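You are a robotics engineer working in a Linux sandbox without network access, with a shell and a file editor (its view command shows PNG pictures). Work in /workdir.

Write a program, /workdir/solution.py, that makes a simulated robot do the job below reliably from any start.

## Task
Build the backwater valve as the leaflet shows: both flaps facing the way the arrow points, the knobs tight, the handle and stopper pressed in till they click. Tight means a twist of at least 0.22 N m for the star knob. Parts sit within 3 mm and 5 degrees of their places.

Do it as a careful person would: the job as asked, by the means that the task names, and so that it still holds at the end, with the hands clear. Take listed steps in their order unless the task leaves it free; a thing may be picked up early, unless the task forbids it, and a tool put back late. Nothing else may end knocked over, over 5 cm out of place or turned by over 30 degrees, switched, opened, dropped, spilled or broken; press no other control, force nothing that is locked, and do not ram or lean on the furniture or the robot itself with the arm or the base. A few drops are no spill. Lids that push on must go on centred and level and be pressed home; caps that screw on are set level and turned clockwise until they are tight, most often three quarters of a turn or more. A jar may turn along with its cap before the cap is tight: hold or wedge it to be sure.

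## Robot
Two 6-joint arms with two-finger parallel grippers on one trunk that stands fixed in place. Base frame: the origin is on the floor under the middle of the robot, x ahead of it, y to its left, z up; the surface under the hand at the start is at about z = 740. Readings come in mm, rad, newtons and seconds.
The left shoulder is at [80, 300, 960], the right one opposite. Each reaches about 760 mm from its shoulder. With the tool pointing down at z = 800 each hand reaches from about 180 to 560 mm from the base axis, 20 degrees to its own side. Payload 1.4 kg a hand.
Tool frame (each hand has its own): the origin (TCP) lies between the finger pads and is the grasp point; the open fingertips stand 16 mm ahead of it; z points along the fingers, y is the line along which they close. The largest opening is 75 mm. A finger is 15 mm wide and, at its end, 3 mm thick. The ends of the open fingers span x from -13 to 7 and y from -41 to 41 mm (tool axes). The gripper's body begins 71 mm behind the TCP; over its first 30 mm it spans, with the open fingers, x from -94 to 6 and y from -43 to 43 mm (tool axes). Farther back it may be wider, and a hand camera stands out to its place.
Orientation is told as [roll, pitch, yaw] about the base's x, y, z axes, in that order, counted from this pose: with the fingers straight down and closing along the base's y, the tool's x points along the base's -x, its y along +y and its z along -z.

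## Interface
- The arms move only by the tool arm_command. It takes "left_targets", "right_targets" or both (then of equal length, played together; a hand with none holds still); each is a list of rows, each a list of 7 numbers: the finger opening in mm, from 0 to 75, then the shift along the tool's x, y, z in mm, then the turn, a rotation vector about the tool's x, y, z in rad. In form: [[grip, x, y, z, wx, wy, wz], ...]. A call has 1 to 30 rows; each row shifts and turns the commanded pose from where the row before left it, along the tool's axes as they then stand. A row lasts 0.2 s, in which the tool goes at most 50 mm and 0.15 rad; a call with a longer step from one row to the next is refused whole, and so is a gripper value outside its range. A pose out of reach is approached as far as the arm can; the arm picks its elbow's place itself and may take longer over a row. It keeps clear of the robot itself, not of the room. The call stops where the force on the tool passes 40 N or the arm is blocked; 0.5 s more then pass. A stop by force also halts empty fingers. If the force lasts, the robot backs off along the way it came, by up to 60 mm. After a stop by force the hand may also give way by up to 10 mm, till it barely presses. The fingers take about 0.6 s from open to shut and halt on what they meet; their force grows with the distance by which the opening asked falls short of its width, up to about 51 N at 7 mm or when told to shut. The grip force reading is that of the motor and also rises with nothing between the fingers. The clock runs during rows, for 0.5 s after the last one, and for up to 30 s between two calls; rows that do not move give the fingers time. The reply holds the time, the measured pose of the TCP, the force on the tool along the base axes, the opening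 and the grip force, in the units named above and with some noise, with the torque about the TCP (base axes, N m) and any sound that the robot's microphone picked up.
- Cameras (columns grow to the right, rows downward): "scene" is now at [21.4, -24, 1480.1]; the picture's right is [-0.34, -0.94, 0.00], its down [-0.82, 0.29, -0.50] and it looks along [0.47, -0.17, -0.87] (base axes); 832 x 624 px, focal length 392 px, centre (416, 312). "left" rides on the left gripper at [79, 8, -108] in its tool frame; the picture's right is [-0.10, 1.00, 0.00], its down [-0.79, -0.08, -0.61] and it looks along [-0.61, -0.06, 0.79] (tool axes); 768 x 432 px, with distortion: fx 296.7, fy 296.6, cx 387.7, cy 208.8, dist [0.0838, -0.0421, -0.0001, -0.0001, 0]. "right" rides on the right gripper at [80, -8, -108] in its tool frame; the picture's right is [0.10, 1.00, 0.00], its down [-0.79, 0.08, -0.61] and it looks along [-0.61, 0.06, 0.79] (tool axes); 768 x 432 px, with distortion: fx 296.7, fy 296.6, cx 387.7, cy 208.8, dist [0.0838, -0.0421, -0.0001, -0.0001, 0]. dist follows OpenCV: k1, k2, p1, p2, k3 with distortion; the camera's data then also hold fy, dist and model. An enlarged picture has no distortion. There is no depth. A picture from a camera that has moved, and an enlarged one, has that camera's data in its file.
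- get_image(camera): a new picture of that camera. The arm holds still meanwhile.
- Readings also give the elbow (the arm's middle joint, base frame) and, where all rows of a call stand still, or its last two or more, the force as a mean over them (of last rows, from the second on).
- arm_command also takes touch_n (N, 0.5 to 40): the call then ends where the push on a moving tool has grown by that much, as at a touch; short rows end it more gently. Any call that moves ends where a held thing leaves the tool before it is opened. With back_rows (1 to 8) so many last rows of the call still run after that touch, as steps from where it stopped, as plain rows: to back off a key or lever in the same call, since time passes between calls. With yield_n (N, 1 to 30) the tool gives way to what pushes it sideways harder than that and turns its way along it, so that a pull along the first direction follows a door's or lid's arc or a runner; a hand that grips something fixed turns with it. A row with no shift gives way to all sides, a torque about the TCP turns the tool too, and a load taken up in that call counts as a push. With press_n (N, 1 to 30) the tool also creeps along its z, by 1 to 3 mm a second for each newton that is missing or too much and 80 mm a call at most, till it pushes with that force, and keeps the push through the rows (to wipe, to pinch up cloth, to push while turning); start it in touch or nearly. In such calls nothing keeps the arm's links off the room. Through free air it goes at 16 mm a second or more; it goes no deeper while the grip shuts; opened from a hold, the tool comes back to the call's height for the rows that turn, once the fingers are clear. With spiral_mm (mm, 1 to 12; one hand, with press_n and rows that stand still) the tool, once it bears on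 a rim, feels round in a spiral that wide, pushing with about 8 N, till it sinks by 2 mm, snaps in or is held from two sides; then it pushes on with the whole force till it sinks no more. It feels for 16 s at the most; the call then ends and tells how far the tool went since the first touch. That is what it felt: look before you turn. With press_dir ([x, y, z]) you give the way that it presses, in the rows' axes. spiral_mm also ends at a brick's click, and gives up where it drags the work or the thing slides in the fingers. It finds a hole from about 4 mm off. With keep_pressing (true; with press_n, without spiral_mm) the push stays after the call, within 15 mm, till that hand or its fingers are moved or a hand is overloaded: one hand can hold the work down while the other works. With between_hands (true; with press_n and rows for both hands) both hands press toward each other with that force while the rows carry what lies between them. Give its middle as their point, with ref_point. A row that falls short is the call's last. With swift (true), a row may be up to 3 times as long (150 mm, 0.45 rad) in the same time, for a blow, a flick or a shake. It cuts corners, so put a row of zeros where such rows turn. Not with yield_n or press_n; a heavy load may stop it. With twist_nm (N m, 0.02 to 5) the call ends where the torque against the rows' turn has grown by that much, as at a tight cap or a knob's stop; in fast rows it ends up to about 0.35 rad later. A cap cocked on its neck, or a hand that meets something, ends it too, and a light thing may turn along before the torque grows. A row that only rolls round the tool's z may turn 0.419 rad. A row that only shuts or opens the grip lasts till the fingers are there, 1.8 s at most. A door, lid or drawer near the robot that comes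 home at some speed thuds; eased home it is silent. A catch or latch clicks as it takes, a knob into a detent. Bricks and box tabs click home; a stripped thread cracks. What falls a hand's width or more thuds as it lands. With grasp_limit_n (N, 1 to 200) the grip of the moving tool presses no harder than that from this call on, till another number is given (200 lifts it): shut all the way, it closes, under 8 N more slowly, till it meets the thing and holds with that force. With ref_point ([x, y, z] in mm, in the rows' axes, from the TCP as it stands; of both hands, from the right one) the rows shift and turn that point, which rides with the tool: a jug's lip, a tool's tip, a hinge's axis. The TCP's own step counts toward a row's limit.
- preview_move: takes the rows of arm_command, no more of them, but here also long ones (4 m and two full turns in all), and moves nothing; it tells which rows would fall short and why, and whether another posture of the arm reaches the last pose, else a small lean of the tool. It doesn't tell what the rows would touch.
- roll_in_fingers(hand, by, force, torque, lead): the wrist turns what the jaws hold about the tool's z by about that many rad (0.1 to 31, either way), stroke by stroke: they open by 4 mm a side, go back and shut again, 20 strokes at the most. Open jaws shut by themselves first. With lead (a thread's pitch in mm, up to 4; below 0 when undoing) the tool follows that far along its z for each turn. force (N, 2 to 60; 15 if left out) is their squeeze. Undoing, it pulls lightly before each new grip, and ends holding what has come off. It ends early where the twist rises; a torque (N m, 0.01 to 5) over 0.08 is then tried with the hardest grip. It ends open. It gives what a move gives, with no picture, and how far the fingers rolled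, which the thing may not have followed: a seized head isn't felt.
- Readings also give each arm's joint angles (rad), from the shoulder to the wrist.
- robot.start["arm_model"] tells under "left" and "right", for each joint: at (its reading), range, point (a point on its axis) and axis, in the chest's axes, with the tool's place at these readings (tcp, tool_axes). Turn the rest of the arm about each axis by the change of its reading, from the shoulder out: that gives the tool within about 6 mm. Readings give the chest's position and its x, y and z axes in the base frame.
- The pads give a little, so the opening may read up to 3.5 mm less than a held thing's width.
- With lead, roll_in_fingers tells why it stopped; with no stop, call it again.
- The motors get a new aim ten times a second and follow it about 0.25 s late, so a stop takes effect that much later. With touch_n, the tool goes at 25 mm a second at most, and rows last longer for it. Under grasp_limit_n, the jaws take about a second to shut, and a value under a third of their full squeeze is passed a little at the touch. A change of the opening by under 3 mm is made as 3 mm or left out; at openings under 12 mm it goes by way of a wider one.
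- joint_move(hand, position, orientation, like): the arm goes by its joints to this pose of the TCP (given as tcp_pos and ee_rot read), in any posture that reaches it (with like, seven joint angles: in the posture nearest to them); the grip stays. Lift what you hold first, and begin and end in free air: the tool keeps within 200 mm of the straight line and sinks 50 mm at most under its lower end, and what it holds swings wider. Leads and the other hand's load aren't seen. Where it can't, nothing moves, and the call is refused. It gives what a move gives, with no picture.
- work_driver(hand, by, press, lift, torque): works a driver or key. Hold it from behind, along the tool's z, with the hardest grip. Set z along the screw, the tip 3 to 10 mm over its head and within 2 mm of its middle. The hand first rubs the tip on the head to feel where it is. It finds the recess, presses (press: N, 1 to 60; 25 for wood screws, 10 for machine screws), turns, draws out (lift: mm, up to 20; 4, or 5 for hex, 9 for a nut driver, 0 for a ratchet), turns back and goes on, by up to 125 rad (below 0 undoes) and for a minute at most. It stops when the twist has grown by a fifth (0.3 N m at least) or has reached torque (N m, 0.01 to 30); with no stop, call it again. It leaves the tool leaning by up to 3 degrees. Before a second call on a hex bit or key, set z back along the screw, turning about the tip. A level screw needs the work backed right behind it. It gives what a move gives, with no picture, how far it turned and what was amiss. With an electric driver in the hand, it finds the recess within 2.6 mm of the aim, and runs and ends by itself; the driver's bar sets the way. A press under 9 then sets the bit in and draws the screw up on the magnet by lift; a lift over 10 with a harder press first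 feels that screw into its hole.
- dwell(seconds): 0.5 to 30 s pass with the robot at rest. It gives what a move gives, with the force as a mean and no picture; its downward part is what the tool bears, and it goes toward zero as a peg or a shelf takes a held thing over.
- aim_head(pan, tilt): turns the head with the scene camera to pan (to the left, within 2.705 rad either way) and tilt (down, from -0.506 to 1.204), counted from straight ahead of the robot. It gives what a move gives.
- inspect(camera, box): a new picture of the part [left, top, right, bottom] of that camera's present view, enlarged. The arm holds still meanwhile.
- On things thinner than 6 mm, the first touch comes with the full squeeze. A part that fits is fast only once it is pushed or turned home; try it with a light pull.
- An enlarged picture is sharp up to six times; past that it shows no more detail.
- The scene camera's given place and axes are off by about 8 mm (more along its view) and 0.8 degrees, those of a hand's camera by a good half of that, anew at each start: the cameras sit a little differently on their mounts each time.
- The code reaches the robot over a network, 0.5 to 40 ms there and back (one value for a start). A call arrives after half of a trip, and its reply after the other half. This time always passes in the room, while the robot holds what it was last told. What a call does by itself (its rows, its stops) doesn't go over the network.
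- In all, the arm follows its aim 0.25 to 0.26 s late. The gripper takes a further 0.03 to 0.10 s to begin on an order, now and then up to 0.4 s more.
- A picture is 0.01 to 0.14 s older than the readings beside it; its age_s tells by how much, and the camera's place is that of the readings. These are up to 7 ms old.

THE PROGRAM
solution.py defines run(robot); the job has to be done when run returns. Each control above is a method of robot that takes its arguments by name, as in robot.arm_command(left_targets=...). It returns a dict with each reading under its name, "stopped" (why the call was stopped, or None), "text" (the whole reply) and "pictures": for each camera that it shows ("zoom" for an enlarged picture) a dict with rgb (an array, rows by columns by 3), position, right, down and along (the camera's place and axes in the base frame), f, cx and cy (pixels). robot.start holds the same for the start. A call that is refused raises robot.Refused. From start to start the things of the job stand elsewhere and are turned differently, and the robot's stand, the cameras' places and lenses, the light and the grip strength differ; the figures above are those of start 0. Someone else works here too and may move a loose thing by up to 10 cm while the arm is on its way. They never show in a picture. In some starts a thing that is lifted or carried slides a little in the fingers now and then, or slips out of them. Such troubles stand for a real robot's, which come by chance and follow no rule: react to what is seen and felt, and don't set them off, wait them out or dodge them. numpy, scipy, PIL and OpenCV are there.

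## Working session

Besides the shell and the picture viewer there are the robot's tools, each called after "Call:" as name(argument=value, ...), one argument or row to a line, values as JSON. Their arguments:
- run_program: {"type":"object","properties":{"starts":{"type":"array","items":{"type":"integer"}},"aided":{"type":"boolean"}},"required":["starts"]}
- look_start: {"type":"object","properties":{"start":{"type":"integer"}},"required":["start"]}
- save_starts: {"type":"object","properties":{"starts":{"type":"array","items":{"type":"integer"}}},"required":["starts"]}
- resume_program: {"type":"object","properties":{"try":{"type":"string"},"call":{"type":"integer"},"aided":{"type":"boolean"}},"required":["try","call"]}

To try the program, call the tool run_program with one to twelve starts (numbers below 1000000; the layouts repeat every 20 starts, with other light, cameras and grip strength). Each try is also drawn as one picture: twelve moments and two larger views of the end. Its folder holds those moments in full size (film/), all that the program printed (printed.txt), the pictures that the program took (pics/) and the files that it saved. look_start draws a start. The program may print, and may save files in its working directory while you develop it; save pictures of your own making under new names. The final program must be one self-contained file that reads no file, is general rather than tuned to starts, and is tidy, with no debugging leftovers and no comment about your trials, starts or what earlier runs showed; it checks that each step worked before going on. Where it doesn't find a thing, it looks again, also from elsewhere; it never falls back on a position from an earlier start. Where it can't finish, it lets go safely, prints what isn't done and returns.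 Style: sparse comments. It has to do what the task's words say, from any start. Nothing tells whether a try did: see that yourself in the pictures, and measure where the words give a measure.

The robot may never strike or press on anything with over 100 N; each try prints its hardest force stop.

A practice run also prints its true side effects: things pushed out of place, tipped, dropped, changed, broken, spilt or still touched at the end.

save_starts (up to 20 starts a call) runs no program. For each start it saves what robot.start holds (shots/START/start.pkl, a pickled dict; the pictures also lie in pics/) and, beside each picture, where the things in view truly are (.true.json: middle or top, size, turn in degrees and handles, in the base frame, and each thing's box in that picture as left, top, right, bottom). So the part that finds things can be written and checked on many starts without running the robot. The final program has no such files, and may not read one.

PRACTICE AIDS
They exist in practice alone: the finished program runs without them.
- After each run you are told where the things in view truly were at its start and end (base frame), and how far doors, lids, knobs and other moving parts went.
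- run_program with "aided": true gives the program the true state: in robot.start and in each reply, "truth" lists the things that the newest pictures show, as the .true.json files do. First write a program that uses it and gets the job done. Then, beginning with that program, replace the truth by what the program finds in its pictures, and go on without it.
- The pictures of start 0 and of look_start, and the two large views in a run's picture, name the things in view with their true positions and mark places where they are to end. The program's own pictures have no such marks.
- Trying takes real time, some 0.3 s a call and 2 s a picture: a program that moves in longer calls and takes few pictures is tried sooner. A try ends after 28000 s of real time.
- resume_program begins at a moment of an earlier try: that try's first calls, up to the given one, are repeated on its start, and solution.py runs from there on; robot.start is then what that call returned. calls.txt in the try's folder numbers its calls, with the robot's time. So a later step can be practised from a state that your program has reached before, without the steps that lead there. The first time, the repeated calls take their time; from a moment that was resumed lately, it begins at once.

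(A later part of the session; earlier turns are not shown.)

```bash
cd /workdir && cat src/arm.py
```

```text
# ---------------------------------------------------------------- arms and cameras

HANDS = ("left", "right")
STAND = Shape().box(-300, 158, -430, 430, 0, 925, False).box(-120, 90, -90, 90, 900, 1560, False)
SHELF = Shape().box(-60, 153, -403, 403, 890, 915, False)
# Expected sizes of an arm's errors: joint offsets, sag, play, and where it stands from the work.
ERROR_SIZES = np.r_[[0.03] * 5, 0.06, 1e-6, 0.001, 0.002, 0.004, 0.006, 0.006, 1e-6, 0.004, 0.004, 0.004, 0.004, 0.015,
                    15, 15, 1.5, 0.003, 0.003, 0.015]
SHARPEST = 4.0  # pixels per mm worth having
LEVERS = vec(600, 600, 450, 300, 230, 170)
SPRINGS = vec(250, 250, 250, 15, 15, 15) * 1000  # N mm per rad
BACK_OFF = 60.0


class Trouble(Exception):
    """A step that did not work."""


class Thing:
    def __init__(self, name, shape, T):
        self.name, self.shape, self.T = name, shape, T
        self.view, self.home, self.missed = None, None, []

    def corners(self):
        return apply(self.T, np.concatenate(self.shape.corners))

    def middle(self):
        return apply(self.T, sum(self.shape.bounds) / 2)


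class Camera:
    def __init__(self, cell, name):
        self.cell, self.name = cell, name
        self.wide = cell.robot.start["pictures"][name]

    def sight(self, T=None):
        """An empty view from where the camera is, or from T."""
        view = copy.copy(self.blank)
        view.T, view.blocks = self.pose() if T is None else T, self.cell.blocks(self.name)
        return view

    def blank(self):
        return View(self.wide)

    def look(self, points=None, margin=0.0):
        """A new picture: the whole, or the part that holds the points and a margin (mm) round them."""
        box = None if points is None else self.box(np.atleast_2d(points), margin)
        if box is None:
            picture = self.cell.call("get_image", camera=self.name)["pictures"][self.name]
        else:
            picture = self.cell.call("inspect", camera=self.name, box=box)["pictures"]["zoom"]
        view = View(picture, self.pose())
        view.blocks = self.cell.blocks(self.name)
        return view

    def box(self, points, margin):
        view = self.sight()
        depth = apply(inv(view.T), points)[:, 2:]
        if depth.min() < 30:
            return None
        uv, pad = view.project(points), margin * view.f / depth
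        low, high = np.clip((uv - pad).min(0), 0, view.size), np.clip((uv + pad).max(0), 0, view.size)
        share = max(((high - low) / view.size).max(), 1 / 6, view.f / depth.mean() / SHARPEST)
        if share > 0.85:
            return None
        size = np.round(view.size * share)
        corner = np.round(np.clip((low + high - size) / 2, 0, view.size - size))
        return [int(v) for v in (*corner, *(corner + size))]


class Head(Camera):
    def __init__(self, cell):
        super().__init__(cell, "scene")
        self.given, self.fix = camera_pose(self.wide), np.eye(4)
        self.home = self.angles = tuple(cell.robot.start["head pan, tilt"])

    def pose(self):
        return self.given @ self.fix

    def turn(self, pan, tilt):
        if (pan, tilt) != self.angles:
            self.cell.call("aim_head", pan=float(pan), tilt=float(tilt))
            self.angles = (pan, tilt)
            self.given = camera_pose(self.cell.call("get_image", camera="scene")["pictures"]["scene"])


class Arm(Camera):
    """Poses are true ones, unless they are called read or aim: those are as the motors tell them."""

    def __init__(self, cell, hand):
        super().__init__(cell, hand)
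        self.kin = Kinematics(cell.robot.start, hand)
        self.take(cell.robot.start)
        self.aim, self.grip = self.read, OPEN
        self.errors, self.sightings = np.zeros(len(ERROR_SIZES)), []
        self.mount = self.mount_prior = inv(self.read) @ camera_pose(self.wide)
        self.mount_sizes = vec(4, 4, 4, 0.007, 0.007, 0.007)
        self.held, self.hold, self.grasp, self.taken, self.local = None, None, np.eye(4), np.eye(4), np.eye(4)
        self.sure, self.askew = None, False
        self.rest = self.folded(1.2)

    def folded(self, outward, forward=0.0):
        """A posture that keeps the hand high over all that may stand on the bench."""
        return vec(-outward * self.kin.sign, forward - 0.3, 1.7 - forward, 1.2, 0, 0)

    def take(self, reply):
        h = self.name
        if h + "_tcp_pos" in reply:
            self.read = pose(reply[h + "_tcp_pos"], Rotation.from_euler("xyz", reply[h + "_ee_rot"]).as_matrix() @ DOWN_POSE)
            self.q = self.kin.solve(self.read)[0]
            self.opening = float(reply[h + "_opening"])
            self.force, self.torque = vec(*reply[h + "_contact_force"]), vec(*reply[h + "_ft_torque"])

    # ---- what the joints' errors do

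    def bend(self, q, e):
        load = self.kin.load(q)
        return e[:6] + e[6:12] * load + e[12:18] * np.tanh(load / 0.1)

    def footing(self, e):
        """Where the arm stands, with the correction that holds near its present posture."""
        return self.local @ twisted(np.eye(4), e[18:24], self.kin.base)

    def place(self, q=None, errors=None):
        q, e = self.q if q is None else q, self.errors if errors is None else errors
        return self.footing(e) @ self.kin.forward(q + self.bend(q, e))

    def pose(self):
        return self.place() @ self.mount

    def joints_for(self, T):
        """The motors' angles for a tool pose, and their margin from the limits."""
        true, margin = self.kin.solve(inv(self.footing(self.errors)) @ T)
        if margin < -0.4:
            return true, margin
        q = true - self.bend(true - self.errors[:6], self.errors)
        return q, min(self.kin.margin(q), margin + 0.05 if true[2] > FORE_BEND else margin)

    def margins(self, T):
        """The same margin, roughly, for many poses."""
        q, margin = self.kin.solve(inv(self.footing(self.errors)) @ T)
        motors = self.kin.margin(q - self.bend(vec(0, 0.7, 1.1, 0.6, 0, 0), self.errors))
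        return np.where(q[..., 2] > FORE_BEND, np.minimum(motors, margin + 0.05), margin)

    def aim_for(self, T, force=None, at=None):
        """With a force: the aim at which the springy joints push so at a point, while the tool is held at T."""
        q = self.joints_for(T)[0]
        if force is not None:
            q = q + self.kin.levers(q, apply(inv(T), at)) @ force / SPRINGS
        return self.kin.forward(np.clip(q, self.kin.low + 0.005, self.kin.high - 0.005))

    def learn(self, T, fit):
        """Takes in how a thing known to be at T was seen from here; the fit turns about the tool."""
        slop = np.diag(vec(0.7, 0.7, 0.7, 0.002, 0.002, 0.002) ** 2)
        weight = np.linalg.cholesky(np.linalg.inv(2 * fit.spread() + slop)).T
        self.sightings.append((self.q, T @ inv(fit.T) @ self.pose(), weight))
        sizes = np.r_[ERROR_SIZES, self.mount_sizes]

        def misfit(x):
            out, mount = [x / sizes], twisted(self.mount_prior, x[-6:], TIPS)
            for q, camera, weight in self.sightings:
                tool = self.place(q, x)
                r = weight @ twist_between(camera, tool @ mount, tool[:3, 3])
                out.append(r / (1 + r @ r / 25) ** 0.25)
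            return np.concatenate(out)

        x, steps = np.r_[self.errors, twist_between(self.mount_prior, self.mount, TIPS)], np.diag(sizes / 100)
        for _ in range(3):
            r = misfit(x)
            x = x - steps @ np.linalg.lstsq(np.array([misfit(x + d) - r for d in steps]).T, r, rcond=None)[0]
        self.errors, self.mount = x[:-6], twisted(self.mount_prior, x[-6:], TIPS)

    # ---- room

    def shape(self, opening=None, camera=True):
        opening = self.opening if opening is None else opening
        return hand_shape(self.name if camera else None, 2 * round(opening / 2))

    def links(self, q):
        """The shoulder, the elbow, the forearm's two ends, the wrist, and the motor that stands out there."""
        q = q + self.errors[:6]
        shoulder, elbow, pitch, wrist = self.kin.chain(q)[0] + self.errors[18:21]
        inward = [(rz(q[0]) @ ry(q[1:k].sum()))[:, 0] for k in (3, 4)]
        return np.array([shoulder, elbow, elbow - 60 * inward[0], pitch, wrist, wrist - 58 * inward[1]])

    def bodies(self, q=None, opening=None):
        q = self.q if q is None else q
        return [(self.shape(opening), self.place(q)), (link_shape(self.links(q)), np.eye(4))]

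    def blocks(self, q):
        hand, links = self.bodies(q)
        return {self.name: (*hand, 2.5 if self.sightings else 12.0), self.name + " arm": (*links, 5.0)}

    def room(self, q, obstacles, opening=None, load=None):
        """How far the arm, its hand and a load (points in tool axes) stay from the obstacles and the table."""
        hand, balls = self.shape(opening).cloud, link_balls(self.links(q))
        points = np.r_[apply(self.place(q), hand if load is None else np.r_[hand, load]), balls[:, :3]]
        radius = np.r_[np.zeros(len(points) - len(balls)), balls[:, 3]]
        return min([(points[:, 2] - radius).min() - TABLE] +
                   [shape.clearance(apply(inv(T), points), radius) for shape, T in obstacles])

    def room_at(self, T, obstacles, opening=None, load=None):
        q, margin = self.joints_for(T)
        return self.room(q, obstacles, opening, load) if margin > -0.015 else -100.0

    def way_out(self, T, obstacles, opening=None):
        """The direction in which the open hand is best drawn back from this pose, and the room it has there."""
        ways = [unit(up * UP - T[:3, 2]) for up in (1, 0, 9)]
        ways += [unit(way + 0.45 * rz(a)[:, 0]) for way in ways[::2] for a in np.arange(8) * math.pi / 4]
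        best = (ways[0], -math.inf)
        for way in ways:
            room = math.inf
            for by, more in ((BACK_OFF, -4), (30, 0), (12, 1), (21, 0), (5, 2), (42, 0)):
                room = min(room, self.room_at(shifted(T, by * way), obstacles, opening) + more) if room > best[1] else room
            best = max(best, (way, room), key=lambda option: option[1])
            if best[1] > 4.5:
                break
        return best

    def route(self, goal, want, slope):
        """Corners of a path in joint angles whose room grows by slope from both ends to want."""
        obstacles, rng = self.cell.obstacles(self), self.cell.rng
        load = apply(self.grasp, self.held.shape.cloud) if self.held else None
        ends = [(q, self.room(q, obstacles, None, load) - 1.5) for q in (self.q, goal)]

        def length(a, b):
            return np.linalg.norm((b - a) * LEVERS, axis=-1)

        def advance(a, b):
            """How far, as a share, the way from a to b is free."""
            done, good, total = 0.0, 0.0, length(a, b) + 1e-6
            while good < 1:
                q = a + (b - a) * min(1.0, done / total)
                spare = self.room(q, obstacles, None, load) - min(want, *(r + slope * length(q, e) for e, r in ends))
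                if spare < 0:
                    break
                good, done = min(1.0, done / total), done + spare + 10
            return good

        def shortened(path):
            for _ in range(25 * (len(path) > 2)):
                i, j = sorted(rng.choice(len(path) - 1, 2, replace=False))
                a, b = (path[k] + (path[k + 1] - path[k]) * rng.choice([s, rng.random()]) for k, s in ((i, 0), (j, 1)))
                new = path[:i + 1] + [a, b] + path[j + 1:]
                new = [q for q, after in zip(new, new[1:]) if length(q, after) > 1e-6] + [goal]
                if sum(map(length, new, new[1:])) + 60 * len(new) < sum(map(length, path, path[1:])) + 60 * len(path) and advance(a, b) == 1:
                    path = new
                if len(path) < 3:
                    break
            return path

        if advance(self.q, goal) == 1:
            return [self.q, goal]
        trees = ([[self.q]], [[goal]])
        for k in range(800):
            tree, other = trees[k % 2], trees[1 - k % 2]
            branch = tree[int(rng.random() ** 0.7 * len(tree))]
            step = (rng.normal(size=6) + vec(0, -0.6, 0, 0, 0, 0)) * rng.uniform(0.08, 0.4)
            step = np.clip(branch[-1] + step, self.kin.low + 0.06, self.kin.high - 0.06) - branch[-1]
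            share = advance(branch[-1], branch[-1] + step)
            if share > 0.3:
                tree.append(branch + [branch[-1] + step * share])
                meet = min(other, key=lambda b: length(b[-1], tree[-1][-1]))
                if advance(tree[-1][-1], meet[-1]) == 1:
                    path = tree[-1] + meet[::-1]
                    return shortened(path[::-1] if k % 2 else path)

    # ---- moving

    def send(self, aims, grips=None, **options):
        """Returns why the move was cut short, if it was."""
        rows, last = [], self.aim
        for aim, grip in zip(aims, grips or [self.grip] * len(aims)):
            d, a = gap(last, aim)
            n = int(max(d / 48, a / 0.147)) + 1
            rows, last = rows + [(grip, blend(last, aim, k / n)) for k in range(1, n + 1)], aim
        for batch in batches(rows, 30):
            grips, part = zip(*batch)
            steps = [inv(a) @ b for a, b in zip((self.aim, *part), part)]
            targets = [[float(v) for v in (grip, *D[:3, 3], *rotvec(D))] for grip, D in zip(grips, steps)]
            reply = self.cell.call("arm_command", **{self.name + "_targets": targets}, **options)
            self.aim = self.read if reply["stopped"] or "out of reach" in reply["text"] else part[-1]
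            if reply["stopped"]:
                return reply["stopped"]

    def travel(self, goal, want=25.0):
        """To a tool pose or to joint angles, round what is in the way."""
        self.local, self.sure = np.eye(4), None
        if goal.ndim == 2:
            goal, margin = self.joints_for(goal)
            if margin < -0.03:
                raise Trouble(f"out of the {self.name} arm's reach")
        path = self.route(goal, want, 0.2) or self.route(goal, want / 2, 0.05)
        if not path:
            raise Trouble(f"no clear way for the {self.name} arm")
        self.aim, aims = self.read, []
        stride, swing = (28, 0.085) if self.held else (44, 0.13)
        for a, b in zip(path, path[1:]):
            n = 1
            while True:
                poses = [self.kin.forward(a + (b - a) * s * s * (3 - 2 * s)) for s in np.linspace(0, 1, n + 1)]
                over = max(max(d / stride, t / swing) for d, t in map(gap, poses, poses[1:]))
                if over <= 1:
                    break
                n = max(n + 1, int(n * over))
            aims += poses[1:]
        stop = self.send(aims + aims[-1:])
        if stop:
            raise Trouble(f"the {self.name} arm was stopped on its way: {stop}")

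    def glide(self, T, speed=80.0, **options):
        """In a straight line, at this speed (mm/s)."""
        start, goal = self.aim, self.aim_for(T)
        (d, a), way = gap(start, goal), goal[:3, 3] - start[:3, 3]
        n = math.ceil(max(d / (0.2 * speed), a / min(0.12, 0.0012 * speed), 0.5))
        stop = self.send([blend(start, goal, k / n) for k in range(1, n + 1)] + [goal], **options)
        if stop and "on the row's line" in stop:
            self.aim = blend(start, goal, np.clip((self.read - start)[:3, 3] @ way / (d * d + 1e-6), 0, 1))
        return stop

    def settle(self, T, within, points=(TIPS, (0, 0, -30)), tries=4, most=25.0):
        """Takes out what the soft joints leave of a move, as it shows at these points (tool axes); returns what is left."""
        goal = self.aim_for(T)
        for k in range(tries + 1):
            off = np.linalg.norm((apply(self.read, points) - apply(goal, points)) * (1, 1, 0.5), axis=1).max()
            if off < within or off > most or k == tries or np.linalg.norm(self.force) > 12:
                self.aim = blend(goal, self.read, 0.5)
                return off
            self.aim = blend(goal, self.read, 0.7 if k else 1.0)
            if self.send([goal, goal]):
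                return math.inf

    def fingers(self, opening):
        self.grip = float(np.clip(opening, 0, OPEN))
        self.send([self.aim] * 2)

    def retire(self):
        if np.abs(self.q - self.rest).max() > 0.1:
            self.travel(self.rest)


class Cell:
    """The robot and what is known of the things round it."""

    def __init__(self, robot):
        self.robot, self.things, self.heard, self.rng = robot, {}, "", np.random.default_rng(0)
        self.arms = [Arm(self, hand) for hand in HANDS]
        self.head = Head(self)

    def call(self, tool, **arguments):
        try:
            reply = getattr(self.robot, tool)(**arguments)
        except self.robot.Refused as why:
            raise Trouble(f"the robot refused a call: {why}")
        self.heard += " ".join(line for line in reply["text"].splitlines() if "heard" in line)
        for arm in self.arms:
            arm.take(reply)
        for arm in self.arms:
            if arm.held and arm.opening < arm.hold.width - 4.5:
                lost, arm.held = self.things.pop(arm.held.name), None
                raise Trouble(f"the {lost.name} slipped out of the fingers")
            if arm.held:
                arm.held.T = arm.place() @ arm.grasp
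        return reply

    def other(self, arm):
        return self.arms[arm is self.arms[0]]

    def obstacles(self, arm=None, without=()):
        """With an arm: what it has to keep clear of now. Without: what stands on the bench."""
        skip = [*without, *([arm.held] if arm else [a.held for a in self.arms])]
        found = [(STAND, np.eye(4))] + [(t.shape, t.T) for t in self.things.values() if t not in skip]
        return found + (self.other(arm).bodies() if arm else [])

    def blocks(self, camera):
        found = {"shelf": (SHELF, np.eye(4), 5.0), **{t.name: (t.shape, t.T, 0.5) for t in self.things.values()}}
        for arm in self.arms:
            found.update({arm.name: (arm.shape(camera=False), arm.place(), 1.5)} if arm.name == camera else arm.blocks(arm.q))
        return found
```

```bash
cd /workdir && cat src/sur.py
```

```text
# ---------------------------------------------------------------- finding things

NEEDED = [name for name in SORTS if name not in ("leaflet", "block")]


def padded(view, mm):
    """The view with what stands in its way made larger."""
    view = copy.copy(view)
    view.blocks = {name: (shape, T, grow + mm) for name, (shape, T, grow) in view.blocks.items()}
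    return view


def right_way_round(sort, fit, view):
    """The fit, or the same turned end for end, whichever shows the sort's marks better."""
    if sort.marks is None:
        return fit
    axis = UP if tilt_of(fit.T) < 0.1 and sort is GATE_SORT else fit.T[:3, 2]
    fits = [fit_edges(sort.shape, turned(fit.T, rot(a * axis), fit.T[:3, 3]), [view], AT_REST, 5, spacing=3) for a in (0, math.pi)]
    return max(fits, key=lambda f: f.support + fit_edges(sort.marks, f.T, [view], [0.5] * 3 + [0.003] * 3, 3, spacing=3).support)


def brightness(shape, T, view):
    W = apply(T, shape.cloud)
    u, v = view.project(W[view.sees(W)]).astype(int).T
    return np.median(view.rgb[v, u].max(1)) if len(u) else 64


def coloured(sort, T, view, share):
    return sort.colour == "other" or view.share(sort.shape, T, sort.colour)[1] > share


class Bench(Cell):
    def __init__(self, robot):
        super().__init__(robot)
        self.body = self.top = self.unseen = None

    def missing(self, names=SORTS):
        return [name for name in names if name not in self.things]

    def margin(self, P):
        """How far points lie inside the bench's edge."""
        if self.top is None:
            return np.full(np.shape(P)[:-1], np.inf)
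        T, half = self.top
        return (half - np.abs(apply(inv(T), P)[..., :2])).min(-1)

    def guesses(self, sort, view):
        """Fits of the sort to the patches of its colour that nothing known explains, the best first."""
        seen = view.whole(padded(view, 3).floor(sort.level)[1])
        level, size = apply(sort.rests[0][0], sum(sort.shape.bounds) / 2)[2], np.ptp(sort.shape.bounds, axis=0).max() / 2
        fits = []
        for pixels in patches(view.colour(sort.colour) & seen & view.whole(self.margin(view.floor(level)[0]) > 15)):
            W = view.on_plane(pixels, level)
            centre, extent = (W.min(0) + W.max(0)) / 2, np.ptp(W, axis=0).max() / 2
            if 0.15 < len(pixels) / view.pixels(centre, 1.0) ** 2 / sort.area < 6 and np.linalg.norm(centre[:2]) < 1300:
                radius = min(abs(extent - size) + 0.5 * size + 5, 220)
                fits += sweep(sort.shape, sort.rests, view, seen, centre, radius, 4)[:1 + (sort is GATE_SORT)]
        return sorted((fit for fit in fits if fit.support > 0.3), key=lambda fit: -fit.support)

    def racked(self):
        return [self.things[name] for name in GATES if self.stands(name, 10)]

    def stands(self, name, level):
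        return name in self.things and abs(self.things[name].T[2, 3] - TABLE - level) < 5 and tilt_of(self.things[name].T) < 0.1

    def beside(self, sort, view):
        """Steel mirrors the bench and may show no colour of its own, so the rack's other slot is always worth a look."""
        places = [gate.T @ pose((x, 0, 0)) for gate in self.racked() for x in (-70, 70) if sort is GATE_SORT]
        fits = [fit_edges(GATE, T, [view], AT_REST, 5, spacing=3) for T in places]
        return sorted((fit for fit in fits if fit.count > 30), key=lambda fit: -fit.support)

    def confirm(self, name, sort, camera, guess):
        """Takes a close look at a guess; returns the thing if it is there."""
        thing = Thing(name, sort.shape, guess.T)
        view = camera.look(thing.corners(), 25)
        fits = sweep(sort.shape, sort.rests, view, view.whole(view.floor(TABLE)[1]), thing.middle(), 10)
        fits.append(fit_edges(sort.shape, guess.T, [view], AT_REST, 12, thing.middle(), spacing=3))
        fit = right_way_round(sort, max(fits, key=lambda f: f.support), view)
        thing.T, thing.view, points = fit.T, view if sort is GATE_SORT else None, apply(fit.T, sort.shape.cloud)
        clash = any(t.shape.clearance(apply(inv(t.T), points)) < -3 for t in self.things.values() if t.shape not in (RACK, REST))
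        if fit.support > sort.support and fit.count > 40 and view.sees(points).mean() > 0.3 and coloured(sort, fit.T, view, 0.5) and not clash:
            return thing

    def review(self, view, names):
        """Forgets the things that should show in this view and don't."""
        for thing in [self.things[name] for name in names if name in self.things]:
            rest = view.without(thing.name)
            if padded(rest, 3).share(thing.shape, thing.T, "other")[0] > 0.6:
                fit = find_edges(thing.shape, thing.T, [rest], [4, 4, 1, 0.005, 0.005, 0.04], spacing=3)
                if fit.support < 0.4 or not coloured(SORTS[thing.name], fit.T, rest, 0.45):
                    del self.things[thing.name]

    def scan(self, camera, doubted=()):
        """Looks for whatever is missing with this camera, from where it is."""
        view, barren = camera.look(), []
        self.review(view, doubted)
        new_gate = self.missing(GATES)
        for name in self.missing():
            view.blocks, sort = self.blocks(camera.name), SORTS[name]
            for guess in [] if any(sort is s for s in barren) else self.beside(sort, view) + self.guesses(sort, view)[:3]:
                thing = self.confirm(name, sort, camera, guess)
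                if thing:
                    self.things[name] = thing
                    break
            else:
                barren.append(sort)
        if new_gate and all(name in self.things and self.things[name].view for name in GATES):
            self.tell_gates_apart()
        self.add_stands()
        view.blocks = self.blocks(camera.name)
        self.unseen = self.unseen[~padded(view, 12).sees(self.unseen) | ~view.inside(view.project(self.unseen), 20)]
        for thing in self.things.values():
            self.unseen = self.unseen[thing.shape.distance(apply(inv(thing.T), self.unseen)) > 15]

    def tell_gates_apart(self):
        """Judges each gate again, with the other known to stand in the way; the lighter one is the steel one."""
        gates, found = [self.things[name] for name in GATES], []
        for gate, other in (gates, gates[::-1]):
            view = gate.view.without(*GATES)
            view.blocks[other.name] = (GATE, other.T, 0.5)
            T = right_way_round(GATE_SORT, Fit(gate.T), view).T
            found.append((brightness(GATE, T, view), T, gate.view))
        for gate, (_, T, view) in zip(gates, sorted(found, key=lambda f: -f[0])):
            gate.T, gate.view = T, view

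    def add_stands(self):
        """The rack and the gasket's rest are known by what stands in them."""
        gates = self.racked()
        if len(gates) == 2:
            self.things["rack"] = Thing("rack", RACK, pose((*(gates[0].T + gates[1].T)[:2, 3] / 2, TABLE), rz(yaw_of(gates[0].T))))
        if self.stands("gasket", 16):
            self.things["rest"] = Thing("rest", REST, shifted(self.things["gasket"].T, -16 * UP))

    def forget_views(self):
        T, half = self.top
        cells = apply(T, [(x, y, 12) for x, y in itertools.product(*(np.arange(25 - h, h - 20, 25) for h in half))])
        self.unseen = cells[np.min([np.linalg.norm((cells - arm.kin.base)[:, :2], axis=1) for arm in self.arms], 0) < 780]

    def uncover(self):
        """Swings an arm, high up, out of the head's way to what it has not seen; tells whether that was worth it."""
        def gain(arm, q):
            view = self.head.sight()
            view.blocks.update(arm.blocks(q))
            return padded(view, 12).sees(self.unseen).sum()

        options = [(arm, arm.folded(outward, forward)) for arm in self.arms for outward in (-0.1, 0.4, 0.9, 1.4, 1.9) for forward in (0, 0.7)]
        arm, q = max(options, key=lambda option: gain(*option))
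        if gain(arm, q) < 8:
            return False
        arm.travel(q, 50)
        self.scan(self.head)
        return True

    def peer(self):
        """Looks with a hand's camera where no camera has seen the bench yet; tells whether there was such a view."""
        options = []
        for target in self.rng.permutation(self.unseen)[:10]:
            for arm in (arm for arm in self.arms if not arm.held):
                for q in itertools.islice(self.viewpoints(arm, target, (260, 420), (0.6, 1), self.obstacles(arm), 55, 600), 4):
                    view = arm.sight(arm.place(q) @ arm.mount)
                    view.blocks[arm.name] = (arm.shape(camera=False), arm.place(q), 1.5)
                    near = np.linalg.norm(self.unseen - view.T[:3, 3], axis=1) < 520
                    options.append(((padded(view, 12).sees(self.unseen) & view.inside(view.project(self.unseen), 30) & near).sum(), arm, q))
        gain, arm, q = max(options, key=lambda option: option[0], default=(0, None, None))
        if gain:
            arm.travel(q, 50)
            self.scan(arm)
        return gain > 0

    def search(self, names, by_hand=True):
        for look, tries in ((self.uncover, 3), (self.peer, 8 * by_hand)):
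            for _ in range(tries):
                if not self.missing(names) or not look():
                    break
        self.park()

    def park(self):
        for arm in self.arms:
            arm.retire()

    def free_places(self, thing):
        """Poses in which the thing may be laid down on the bench, within reach."""
        (T, half), obstacles, found = self.top, self.obstacles(without=[thing]), []
        for u in self.rng.uniform(-1, 1, (4000 * (thing.shape not in (GATE, GASKET)), 3)):
            P = pose(apply(T, (*(u[:2] * half), -TABLE)), rz(math.pi * u[2])) @ SORTS[thing.name].rests[0][0]
            if min(math.dist(P[:2, 3], arm.kin.base[:2]) for arm in self.arms) < 620 and len(found) < 500:
                points = apply(P, thing.shape.cloud)
                if self.margin(points).min() > 25 and all(shape.clearance(apply(inv(O), points)) > 18 for shape, O in obstacles):
                    found.append(P)
        if thing.shape is GASKET and "rest" in self.things:
            found += [self.things["rest"].T @ pose(16 * UP, rz(a)) for a in (0, math.pi)]
        return found

    # ---- the first looks

    def stow(self):
        for arm in self.arms:
            T = arm.place()
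            tilt = rot(0.3 * np.cross(unit((T[:3, 3] - arm.kin.base) * (1, 1, 0)), UP))
            arm.glide(shifted(turned(T, tilt, T[:3, 3]), 130 * UP), 120)
            arm.travel(arm.folded(-arm.q[0] * arm.kin.sign))
            arm.retire()

    def find_body(self):
        """Finds the bolted body, and corrects the head's camera so that the body is level at its height."""
        pan, tilt = self.head.home
        for outward, (more_pan, more_tilt) in itertools.product((1.2, 1.9, 0.2), ((0, 0), (0.6, -0.1), (-0.6, -0.1))):
            for arm in self.arms:
                if abs(arm.q[0] - arm.folded(outward)[0]) > 0.1:
                    arm.travel(arm.folded(outward))
            self.head.turn(pan + more_pan, tilt + more_tilt)
            wide = self.head.look()
            for guess in self.guesses(BODY_SORT, wide)[:2]:
                view = self.head.look(apply(guess.T, np.concatenate(BODY.corners)), 25)
                fit = right_way_round(BODY_SORT, find_edges(BODY, guess.T, [view], [8, 8, 10, 0.015, 0.015, 0.03]), view)
                fit = fit_edges(BODY, fit.T, [view], [30, 30, 30, 0.03, 0.03, 0.1], 8, spacing=3)
                if fit.support > BODY_SORT.support and fit.count > 200:
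                    level = turned(np.eye(4), rot(np.cross(fit.T[:3, 2], UP)), view.T[:3, 3])
                    level[2, 3] += FLANGE - (level @ fit.T)[2, 3]
                    self.head.fix, wide.T = inv(self.head.given) @ level @ view.T, level @ wide.T
                    body = Thing("body", BODY, pose((level @ fit.T)[:3, 3], rz(yaw_of(level @ fit.T))))
                    self.measure_bench(wide, body)
                    self.body = self.things["body"] = body
                    return
        raise Trouble("the valve body was not found")

    def measure_bench(self, view, body):
        pieces = [view.on_plane(pixels, TABLE)[:, :2] for pixels in patches(view.colour("wood") & view.whole(view.floor(TABLE)[1]), 7)]
        pieces = [P for P in pieces if len(P) > 300 and np.linalg.norm(P - body.T[:2, 3], axis=1).min() < 520]
        if not pieces:
            raise Trouble("the bench was not made out")
        middle, size, turn = cv2.minAreaRect(np.concatenate(pieces).astype(np.float32))
        self.top = pose((*middle, TABLE), rz(rad(turn))), vec(*size) / 2

    def survey(self):
        if self.body is None:
            self.stow()
            self.find_body()
        self.forget_views()
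        self.scan(self.head)
        self.search(SORTS, by_hand=False)
        for arm in self.arms:
            if len(arm.sightings) < 4:
                self.calibrate(arm)
            arm.retire()
        self.search(SORTS)
        if self.missing(NEEDED):
            raise Trouble("not found: " + ", ".join(self.missing(NEEDED)))

    # ---- getting the arms right

    def viewpoints(self, arm, target, distances, slopes, obstacles, room=55.0, tries=4000):
        """Postures from which the hand's camera looks down on the target, at these distances (mm) and slopes."""
        heading = math.atan2(*(target - arm.kin.base)[1::-1])
        for u in self.rng.uniform(-1, 1, (tries, 6)):
            R = tool_axes(heading + 1.7 * u[0], 0.45 + 0.9 * u[1], u[2])
            ray = unit(arm.mount[:3, :3] @ vec(0.45 * u[3], -0.34 + 0.12 * u[4], 1))
            if slopes[0] < -(R @ ray)[2] < slopes[1]:
                q, margin = arm.joints_for(pose(target - R @ (arm.mount[:3, 3] + ray * np.interp(u[5], (-1, 1), distances)), R))
                if margin > 0.12 and arm.room(q, obstacles) > room:
                    yield q

    def near_views(self, arm, target, nearest, slope, obstacles, room, count):
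        """So many viewpoints: from close by, and from farther off if there are too few of those."""
        found = []
        for k in range(3):
            distances = (nearest + 150 * k, nearest + 150 * (k + 1))
            found += itertools.islice(self.viewpoints(arm, target, distances, (slope * 0.75 ** k, 1), obstacles, room), count - len(found))
            if len(found) > count / 2:
                break
        return found

    def body_views(self, arm, count):
        """Postures, as different as can be, from which the hand's camera sees the body."""
        found = self.near_views(arm, apply(self.body.T, (0, 0, -30)), 265, 0.45, self.obstacles(arm), 55, 80)
        chosen = [min(found, key=lambda q: abs(q[4]) + abs(q[5]))] if found else []
        while len(chosen) < min(count, len(found)):
            chosen.append(max(found, key=lambda q: min(np.linalg.norm((q - c) * vec(1, 1.5, 1.5, 1, 1, 0.6)) for c in chosen)))
        tour = chosen[:1]
        for _ in chosen[1:]:
            tour.append(min((q for q in chosen if not any(q is t for t in tour)), key=lambda q: np.abs(q - tour[-1]).max()))
        return tour

    def sight_body(self, arm, view, doubt):
        """Corrects the arm's errors by how the body shows in its view."""
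        view, T = view.without("body"), self.body.T
        loose = doubt * vec(1, 1, 1, 0.004, 0.004, 0.004)
        fit = find_edges(BODY, T, [view], loose, arm.place()[:3, 3], 5)
        if fit.support > 0.4 and fit.count > 100:
            fit = fit_edges(BODY, fit.T, [view], 3 * loose, 5, arm.place()[:3, 3], spacing=4)
            arm.learn(T, fit)

    def sight_fingers(self, arm, view):
        """Corrects the camera's place on the hand by how the open fingers show; tells whether they did."""
        view = view.without(*view.blocks)
        view.T = arm.mount
        fit = find_edges(finger_outline(), np.eye(4), [view], [4, 4, 4, 0.002, 0.002, 0.002], spacing=3)
        if fit.support > 0.7:
            arm.mount = arm.mount_prior = shifted(arm.mount, TIPS - apply(fit.T, TIPS))
            arm.mount_sizes[:3] = 0.5
        return fit.support > 0.7

    def calibrate(self, arm):
        fingers = False
        for q in self.body_views(arm, 8):
            arm.travel(q, 50)
            fingers = fingers or self.sight_fingers(arm, arm.look(apply(arm.place(), finger_outline().corners[0]), 6))
            known = len(arm.sightings)
            view = arm.look(self.body.corners(), 40 if known < 2 else 10)
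            self.sight_body(arm, view, 12 if known < 1 else 7 if known < 3 else 4)
        if len(arm.sightings) < 4:
            raise Trouble(f"the {arm.name} hand's camera does not make out the body")
```

```bash
cd /workdir && cat tmp/t5.py && cat tmp/plantest.py && cat src/dev.py && cat tmp/ed.py tmp/lg.sh b.sh build.sh
```

```text
exec(open('/workdir/tmp/plantest.py').read().split("if __name__")[0]);exec(open('/workdir/tmp/map.py').read())
i=int(sys.argv[1]);c=cell(i);c.things['leaflet'].T=c.at(*{8:(336,313,-150,rad(-14)),18:(360,286,-150,rad(-20))}[i])
for g,x in zip(GATES,SLOTS): c.things[g].T=c.at(x,0,FLOOR)
k=c.things['knob 1'];t=time.time()
print({n:c.within_reach(c.things[n]) for n in KNOBS+['handle','stopper']},time.time()-t)
print([(p@c.body.T[:3,:3]).round() for p in c.pushes(k)],time.time()-t)
g=c.things['gasket'];G=list(c.sweeps(k,g));print(len(G),time.time()-t)
pl=Planner(c,g,G);print('feasible',np.isfinite(pl.put).any(1).sum(),np.isfinite(pl.put).sum(),time.time()-t)
p=pl.solve();print(pl.total,desc(p),time.time()-t,len(pl.checked))
P=p[-1][1];print([ (inv(c.body.T)@x)[:3,3].round() for x in P],(inv(c.body.T)@P[1])[:3,:3])
arm,grip=[s for s in p if s[0] in('take','pass')][-1][-2:]
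print([round(float(arm.joints_for(x@grip.T)[1]),2) for x in P],[round(arm.room_at(x@grip.T,pl.obstacles,grip.width),1) for x in P])
ex=[(GASKET,P[j],(0,0,255)) for j in (1,3)]+[(arm.shape(grip.width),P[j]@grip.T,(255,0,255)) for j in (1,3)]
Image.fromarray(topdown(c,ex)).save(f'/workdir/tmp/m{i}.png')
g.T=P[-1];arm.held=g;arm.hold=grip;arm.grasp=inv(grip.T)
pl=Planner(c,g,goals(c,'gasket'));p=pl.solve();print('then',pl.total,desc(p))
import os,sys;os.environ['MODS']='geo vis parts hand arm sur plan act job'
exec(open('/workdir/dv.py').read());exec(open('/workdir/tmp/lay.py').read().replace('from geo import *','').replace('def P(','def P_(').replace('K={','K_={'))
class RB: start=pickle.load(open('/workdir/shots/2/start.pkl','rb'))
HID={18:(-20,155),8:(21,173),4:(-54,194),13:(-57,-131),15:(-62,147)}
def cell(i):
    c=Job(RB);L=LAY[i];c.body=c.things['body']=Thing('body',BODY,L['body']);c.top=(L['body']@pose((0,110,-150)),vec(640,370))
    for n,m,s,z in (('steel flap gate','steel gate',GATE,750),('black flap gate','black gate',GATE,750),('backwater valve lid','lid',LID,740),('lid gasket','gasket',GASKET,756),('lever block','block',BLOCK,740),('test stopper','stopper',STOPPER,740)):
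        if n in L: c.things[m]=Thing(m,s,P_(L[n][0],z))
    for g in ('steel gate','black gate'): c.things[g].T=c.things[g].T@pose((-4,0,0))
    c.things['rest']=Thing('rest',REST,shifted(c.things['gasket'].T,-16*UP));c.things['rack']=Thing('rack',RACK,c.things['steel gate'].T@pose((-35,0,-10)))
    c.things['leaflet']=Thing('leaflet',LEAFLET,c.at(*{0:(383,289),13:(278,293),15:(298,300),4:(289,298)}.get(i,(300,300)),-150,-.2))
    Ks=[P_(t,740) for t in L['star knob']]+([c.at(*HID[i],-150)] if i in HID else [])
    for k,T in enumerate(sorted(Ks,key=lambda T:-(inv(c.body.T)@T)[1,3])): c.things[f'knob {k+1}']=Thing(f'knob {k+1}',KNOB,T)
    if i==0: c.things['stopper']=Thing('stopper',STOPPER,c.at(383,-124,-150))
    t=L['locking handle'][0];Rr=rz(rad(t['yaw']))@rx(rad(t['tilt']));c.things['handle']=Thing('handle',HANDLE,pose(vec(*t['centre'])-Rr@vec(0,0,29),Rr))
    return c
def desc(p):
    def g(a,x):
        z=x.T[:3,2];return f"{a.name[0].upper()}w{x.width:.0f}({np.round(apply(x.T,(0,0,14))).astype(int).tolist()} {deg(math.acos(-z[2])):.0f})".replace(', ',',')
    o=[]
    for s in p:
        o.append(g(s[1],s[2]) if s[0]=='take' else f"lay{np.round(s[1][:2,3])}" if s[0]=='lay' else f"PASS t{deg(tilt_of(s[1])):.0f} "+g(s[2],s[3]) if s[0]=='pass' else 'put%.0f'%(s[1][-1][2,3]-890)+(' s%.0f'%deg(gap(s[1][-1],s[1][-3])[1]) if len(s[1])>4 else ''))
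    return ' '.join(o)
def goals(c,name):
    at=c.at
    if 'gate' in name:
        x=SLOTS[name[0]=='b'];return [((e-FLOOR)/40,[at(x,0,z) for z in (22,8,e)]) for e in np.arange(FLOOR, -85, 10.5)]
    if name=='gasket': return [(0,[at(0,0,z,a) for z in (42,25,8.5)]) for a in (0,math.pi)]
    if name=='lid': return [(0,[at(0,0,z) for z in (42,25,3)])]
    if name=='handle': return [(0,[at(LOCK,0,z,a) for z in (43,27,-9)]) for a in (0,math.pi)]
    if name=='stopper': return [(0,[at(TEST,0,z,a) for z in (43,27,10.5)]) for a in angles(0,345,15)]
    x,y=STUDS[int(name[-1])-1];return [(co,[at(x,y,z,a) for z in (40,24,18)]+strokes(at(x,y,11,a),st)) for a in angles(0,348,12) for co,st in STROKES]
if __name__=='__main__':
  only=sys.argv[2].split(',') if len(sys.argv)>2 else None
  for i in (map(int,sys.argv[1].split(',')) if sys.argv[1]!='all' else LAY):
    c=cell(i);print('--',i)
    for n in ['steel gate','black gate','gasket','lid']+KNOBS+['handle','stopper']:
        if n not in c.things: continue
        G=goals(c,n);t0=time.time()
        if not only or any(o in n for o in only):
            try: pl=Planner(c,c.things[n],G);p=pl.solve();print(f'  {n:10} {pl.total:.1f} {time.time()-t0:.1f}s',desc(p),flush=True)
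            except Trouble as e: print(f'  {n:10} FAIL {time.time()-t0:.1f}s pick',np.isfinite(pl.rest[0]).sum(),'put',np.isfinite(pl.put.min(0)).sum(),flush=True)
        c.things[n].T=G[0][1][-1]
        if n=='gasket': c.things[n].T=c.body.T
  import resource;print('rss',resource.getrusage(resource.RUSAGE_SELF).ru_maxrss//1024)


# ================================================================ DEV ONLY
import pickle, os, sys, time, traceback, resource
np.set_printoptions(precision=2, suppress=True, linewidth=220)
DEV = dict(calls=0, depth=0, t0=time.time(), cpu=time.process_time(), sim=0, cell=None, truth={}, text='', file=None, pics=0)
def log(*a):
    if DEV['file'] is None: DEV['file'] = open('log.txt', 'a')
    print(f"{DEV['calls']:4d} {DEV['sim']:5.0f}s", '  ' * DEV['depth'] + ' '.join(str(x) for x in a), file=DEV['file'], flush=True)
def fmt(x): return np.r_[x[:3], np.degrees(x[3:])]
def name_of(o): return next((n for n, v in globals().items() if v is o), 'shape')
def local(T):
    c = DEV['cell']
    return T if c is None or c.body is None else inv(c.body.T) @ T
def brief(o):
    if isinstance(o, (Thing, Camera)): return o.name
    if isinstance(o, np.ndarray) and o.shape == (4, 4):
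        T = local(o); return f"<{T[0,3]:.1f},{T[1,3]:.1f},{T[2,3]:.1f} y{deg(yaw_of(T)):.0f} t{deg(tilt_of(T)):.0f}>"
    if isinstance(o, np.ndarray): return str(o.round(2)) if o.size < 8 else '[..]'
    if type(o).__name__ == 'Grip': return f"w{o.width:.0f}({np.round(apply(o.T,(0,0,14))).astype(int).tolist()} {deg(math.acos(max(-1, min(1, -o.T[2,2])))):.0f})".replace(', ', ',')
    if type(o).__name__ == 'Sort': return name_of(o.shape)
    if isinstance(o, Fit): return f"fit{o.support:.2f}/{o.count}"
    if isinstance(o, (float, np.floating)): return f'{o:.2f}'
    if isinstance(o, (list, tuple)): return '(' + ' '.join(map(brief, o[:8])) + ')'
    if isinstance(o, (str, int, bool, np.bool_, np.integer)) or o is None: return str(o)[:90]
    return '.'
def overlay(name, view, items, sp=4):
    im = view.rgb.copy()
    for k, (s, T) in enumerate(items):
        if s.lines:
            for u, v in view.edges_of(s, T, sp)[1]: im[int(round(v)), int(round(u))] = [(0, 255, 0), (0, 255, 255), (255, 0, 255)][k % 3]
    cv2.imwrite(f"{name}.jpg", im[..., ::-1], [cv2.IMWRITE_JPEG_QUALITY, 90])
class Pk(pickle.Pickler):
    def persistent_id(s, o):
        if o is s.robot: return 'robot'
        if isinstance(o, (Shape, type)) or type(o).__name__ == 'Sort':
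            for n, v in globals().items():
                if v is o: return n
class Un(pickle.Unpickler):
    def persistent_load(s, n): return s.robot if n == 'robot' else globals()[n]
def dump(path, o):
    with open(path, 'wb') as f:
        p = Pk(f); p.robot = DEV['cell'].robot; p.dump(o)
def checkpoint(tag):
    dump(f"state_{DEV['calls']}.pkl", DEV['cell']); log(f"=== CHECKPOINT {tag} real {time.time() - DEV['t0']:.0f}s cpu {time.process_time() - DEV['cpu']:.0f}s pics {DEV['pics']} rss {resource.getrusage(resource.RUSAGE_SELF).ru_maxrss // 1024} MB")
def restore(robot, path):
    u = Un(open(path, 'rb')); u.robot = robot; DEV['cell'] = u.load(); DEV['calls'] = int(path.split('_')[-1][:-4])
    return DEV['cell']
def noted(path):
    u = Un(open(path, 'rb')); u.robot = None; d = u.load(); v = d['view']; rgb = cv2.imdecode(v.rgb, 1)
    d['view'] = View(dict(rgb=rgb, f=v.f, cx=v.c[0] + .5, cy=v.c[1] + .5), v.T); d['view'].blocks = v.blocks; d['view'].free = d['view'].free & (rgb.max(2) > 0)
    return d
def note(tag, view, shape, fit, **kw):
    overlay(f"o{DEV['calls']:04d}_{tag}", view, [(shape, fit.T)])
    v = copy.copy(view); v.tone = v.free = None; v.maps = {}; v.rgb = cv2.imencode('.png', view.rgb)[1]
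    dump(f"n{DEV['calls']:04d}_{tag}.pkl", dict(view=v, shape=shape, fit=fit, **kw))
def traced(cls, name, after=None, quiet=False):
    if cls is None or not hasattr(cls, name): return
    inner = getattr(cls, name)
    def outer(self, *a, **kw):
        head = f"{getattr(self, 'name', '')[:1].upper()} {name} {' '.join(map(brief, a))} {' '.join(k + '=' + brief(v) for k, v in kw.items())}".strip()
        if not quiet: log(head)
        DEV['depth'] += 1; t = time.process_time()
        try: r = inner(self, *a, **kw)
        except Trouble as e:
            log('TROUBLE in', name, ':', e); raise
        finally: DEV['depth'] -= 1
        t = time.process_time() - t
        if quiet or r is not None or after: log(head if quiet else '`' + name, '->', brief(r), after(self, r, *a) if after else '', f'cpu {t:.1f}' if t > 1.5 else '')
        return r
    setattr(cls, name, outer)
def status(arm, *_):
    return f"| at {apply(local(arm.place()), (0, 0, 0)).round(1)} lag {(arm.read[:3, 3] - arm.aim[:3, 3]).round(1)} open {arm.opening} F {arm.force.round(0)} Tq {arm.torque}"
_call = Cell.call
def dev_call(self, tool, **kw):
    DEV['calls'] += 1; DEV['cell'] = self; DEV['pics'] += tool in ('inspect', 'get_image')
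    robot = self.robot
    class Spy:
        Refused = robot.Refused
        def __getattr__(s, n):
            def f(**k):
                r = getattr(robot, n)(**k); DEV['sim'] = r.get('time_s', DEV['sim']); DEV['text'] = r['text']
                t = r.get('truth') or []
                if t: DEV['truth'] = t.get('things', []) if isinstance(t, dict) else t
                if r.get('stopped'): log('   STOPPED', r['stopped'][:200])
                for line in r['text'].split('\n'):
                    if any(w in line.lower() for w in ('heard', 'out of reach', 'fell short', 'left the')): log('   TEXT', line[:200])
                return r
            return f
    self.robot = Spy()
    try: return _call(self, tool, **kw)
    finally: self.robot = robot
Cell.call = dev_call
_find_edges = find_edges
def find_edges(shape, T, views, loose, centre=None, *a, **kw):
    fit = _find_edges(shape, T, views, loose, centre, *a, **kw)
    if DEV['cell'] is not None:
        tag = sys._getframe(1).f_code.co_name
        log(f"~ {tag} {name_of(shape)} sup {fit.support:.2f} n {fit.count} moved", fmt(twist_between(T, fit.T, fit.centre)).round(1))
        note(tag + '_' + name_of(shape), views[0], shape, fit, prior=T, loose=loose)
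    return fit
_round = right_way_round
def right_way_round(sort, fit, view):
    f = _round(sort, fit, view)
    log(f"~ way {name_of(sort.shape)} sup {f.support:.2f} n {f.count} share", np.round(view.share(sort.shape, f.T, sort.colour), 2), brief(f.T))
    note('way_' + name_of(sort.shape), view, sort.shape, f)
    return f
def true_check(c):
    for t in c.things.values():
        if t.name in SORTS: log('  thing', t.name, brief(t.T), t.middle().round(1), f'yaw {deg(yaw_of(t.T)):.1f}', getattr(t, 'tone', ''))
    log('  body', c.body.T[:3, 3].round(1), f'{deg(yaw_of(c.body.T)):.2f}')
for n in ('travel', 'glide', 'settle', 'fingers'): traced(Arm, n, status, True)
for n in ('guesses',): traced(Bench, n, None, True)
for n in ('confirm', 'scan', 'uncover', 'peer', 'search', 'stow', 'find_body', 'review'): traced(Bench, n)
traced(Bench, 'calibrate', lambda c, r, arm: f"errors {np.degrees(arm.errors[:6]).round(1)} {arm.errors[18:21].round(1)} n {len(arm.sightings)}")
traced(Bench, 'survey', lambda c, r: (true_check(c), checkpoint('survey')) and '')
for n in ('grab', 'take', 'lay', 'hand_over', 'line_up', 'put', 'leave', 'clear_off', 'post_watcher', 'locate', 'examine', 'screw', 'press', 'work_in', 'lower', 'start_thread', 'set_down', 'hold_in_place', 'recover', 'give_up', 'fetch', 'look_on_lid'): traced(globals().get('Job'), n)
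traced(globals().get('Job'), 'spot', None, True)
def true_at(c, thing):
    """Truth against the believed middle, corrected by the survey's offset (aided runs only)."""
    key = {'steel gate': 'steel flap', 'black gate': 'black flap', 'lid': 'valve lid', 'gasket': 'lid gasket', 'stopper': 'stopper', 'handle': 'handle'}.get(thing.name, 'star knob')
    ts = [t for t in DEV['truth'] if key in t['name']]
    if not ts: return ''
    t = min(ts, key=lambda t: math.dist(t['centre'], thing.middle()))
    return f"true {t['centre']} y{t['yaw']} t{t.get('tilt')}"
traced(globals().get('Job'), 'gauge', lambda c, r, arm, lead, w: f"{brief(arm.held.T)} lead {apply(local(arm.held.T), lead).round(1).tolist()} {true_at(c, arm.held)}")
traced(globals().get('Job'), 'clasp', lambda c, r, arm, *a: status(arm), True)
if 'Job' in globals():
    _solve = Planner.solve
    def solve(self, **kw):
        t = time.process_time()
        try: plan = _solve(self, **kw)
        except Trouble:
            log('NO PLAN', self.thing.name, brief(self.thing.T), 'pick', np.isfinite(self.rest[0]).sum(), 'put', np.isfinite(self.put.min(0)).sum()); raise
        log(f'PLAN {self.thing.name} {self.total:.1f} cpu {time.process_time() - t:.1f}:', ' '.join(brief(s) if s[0] != 'put' else 'put ' + brief(s[1][2 % len(s[1])]) for s in plan)); return plan
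    Planner.solve = solve
    _persist = Job.persist
    def persist(self, step, *a, **kw):
        if a: log('=== STEP', a[0])
        r = _persist(self, step, *a, **kw)
        if a:
            self.done.append(a[0]); checkpoint(a[0] + ' done'); self.done.pop()
        return r
    Job.persist = persist
    _send = Arm.send
    def send(self, aims, grips=None, **kw):
        r = _send(self, aims, grips, **kw)
        if 'twist_nm' in kw or sys._getframe(1).f_code.co_name in ('press', 'work_in'): log('send', {k: v for k, v in kw.items() if k != 'press_dir'}, status(self))
        return r
    Arm.send = send
    _run = run
    def run(robot):
        try: _run(robot)
        except Exception: log(traceback.format_exc()); print(traceback.format_exc()[-600:]); checkpoint('crash')
        print('calls', DEV['calls'], 'pics', DEV['pics'], 'real', round(time.time() - DEV['t0']), 'rss', resource.getrusage(resource.RUSAGE_SELF).ru_maxrss // 1024)
    def resume(robot, path, skip=()):
        global Job
        job = restore(robot, path); job.clicked = set(job.clicked); [setattr(t, 'missed', []) for t in job.things.values()]; [setattr(a, 'askew', False) for a in job.arms]; job.done += list(skip)
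        try:
            for name, step, *arguments in job.steps():
                if name not in job.done:
                    job.persist(step, name, *arguments); job.done.append(name)
            print('built')
        except Trouble as why: print('Stopped', why); job.give_up()
        except Exception: log(traceback.format_exc()); print(traceback.format_exc()[-600:]); checkpoint('crash')
class Ed:
    def __init__(s,name): s.p=f'/workdir/src/{name}.py';s.s=open(s.p).read()
    def __call__(s,a,b):
        assert s.s.count(a)==1,(s.p,s.s.count(a),a)
        s.s=s.s.replace(a,b);open(s.p,'w').write(s.s);return s
    def between(s,a,b,new):
        i=s.s.index(a);j=s.s.index(b,i+1);s.s=s.s[:i]+new+s.s[j:];open(s.p,'w').write(s.s);return s
#!/bin/bash
# lg.sh run from to [width]
awk -v a=$2 -v b=$3 '$1>=a && $1<=b' /workdir/runs/$1/log.txt | sed -E 's/ +/ /g; s/ Tq \[[^]]*\]//; s/stopped in row [0-9]+ \([a-z]+ hand\): //; s/; the commanded pose.*//; s/ -> None//' | cut -c1-${4:-170}
#!/bin/bash
# dev build; optional extra file
/workdir/build.sh "geo vis parts hand arm sur plan act job dev" $1
#!/bin/bash
# build.sh "mods" [extra file]
cd /workdir; : > solution.py
for m in $1; do cat src/$m.py >> solution.py; done
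[ -n "$2" ] && cat $2 >> solution.py
python3 -m py_compile solution.py && wc -l solution.py
```

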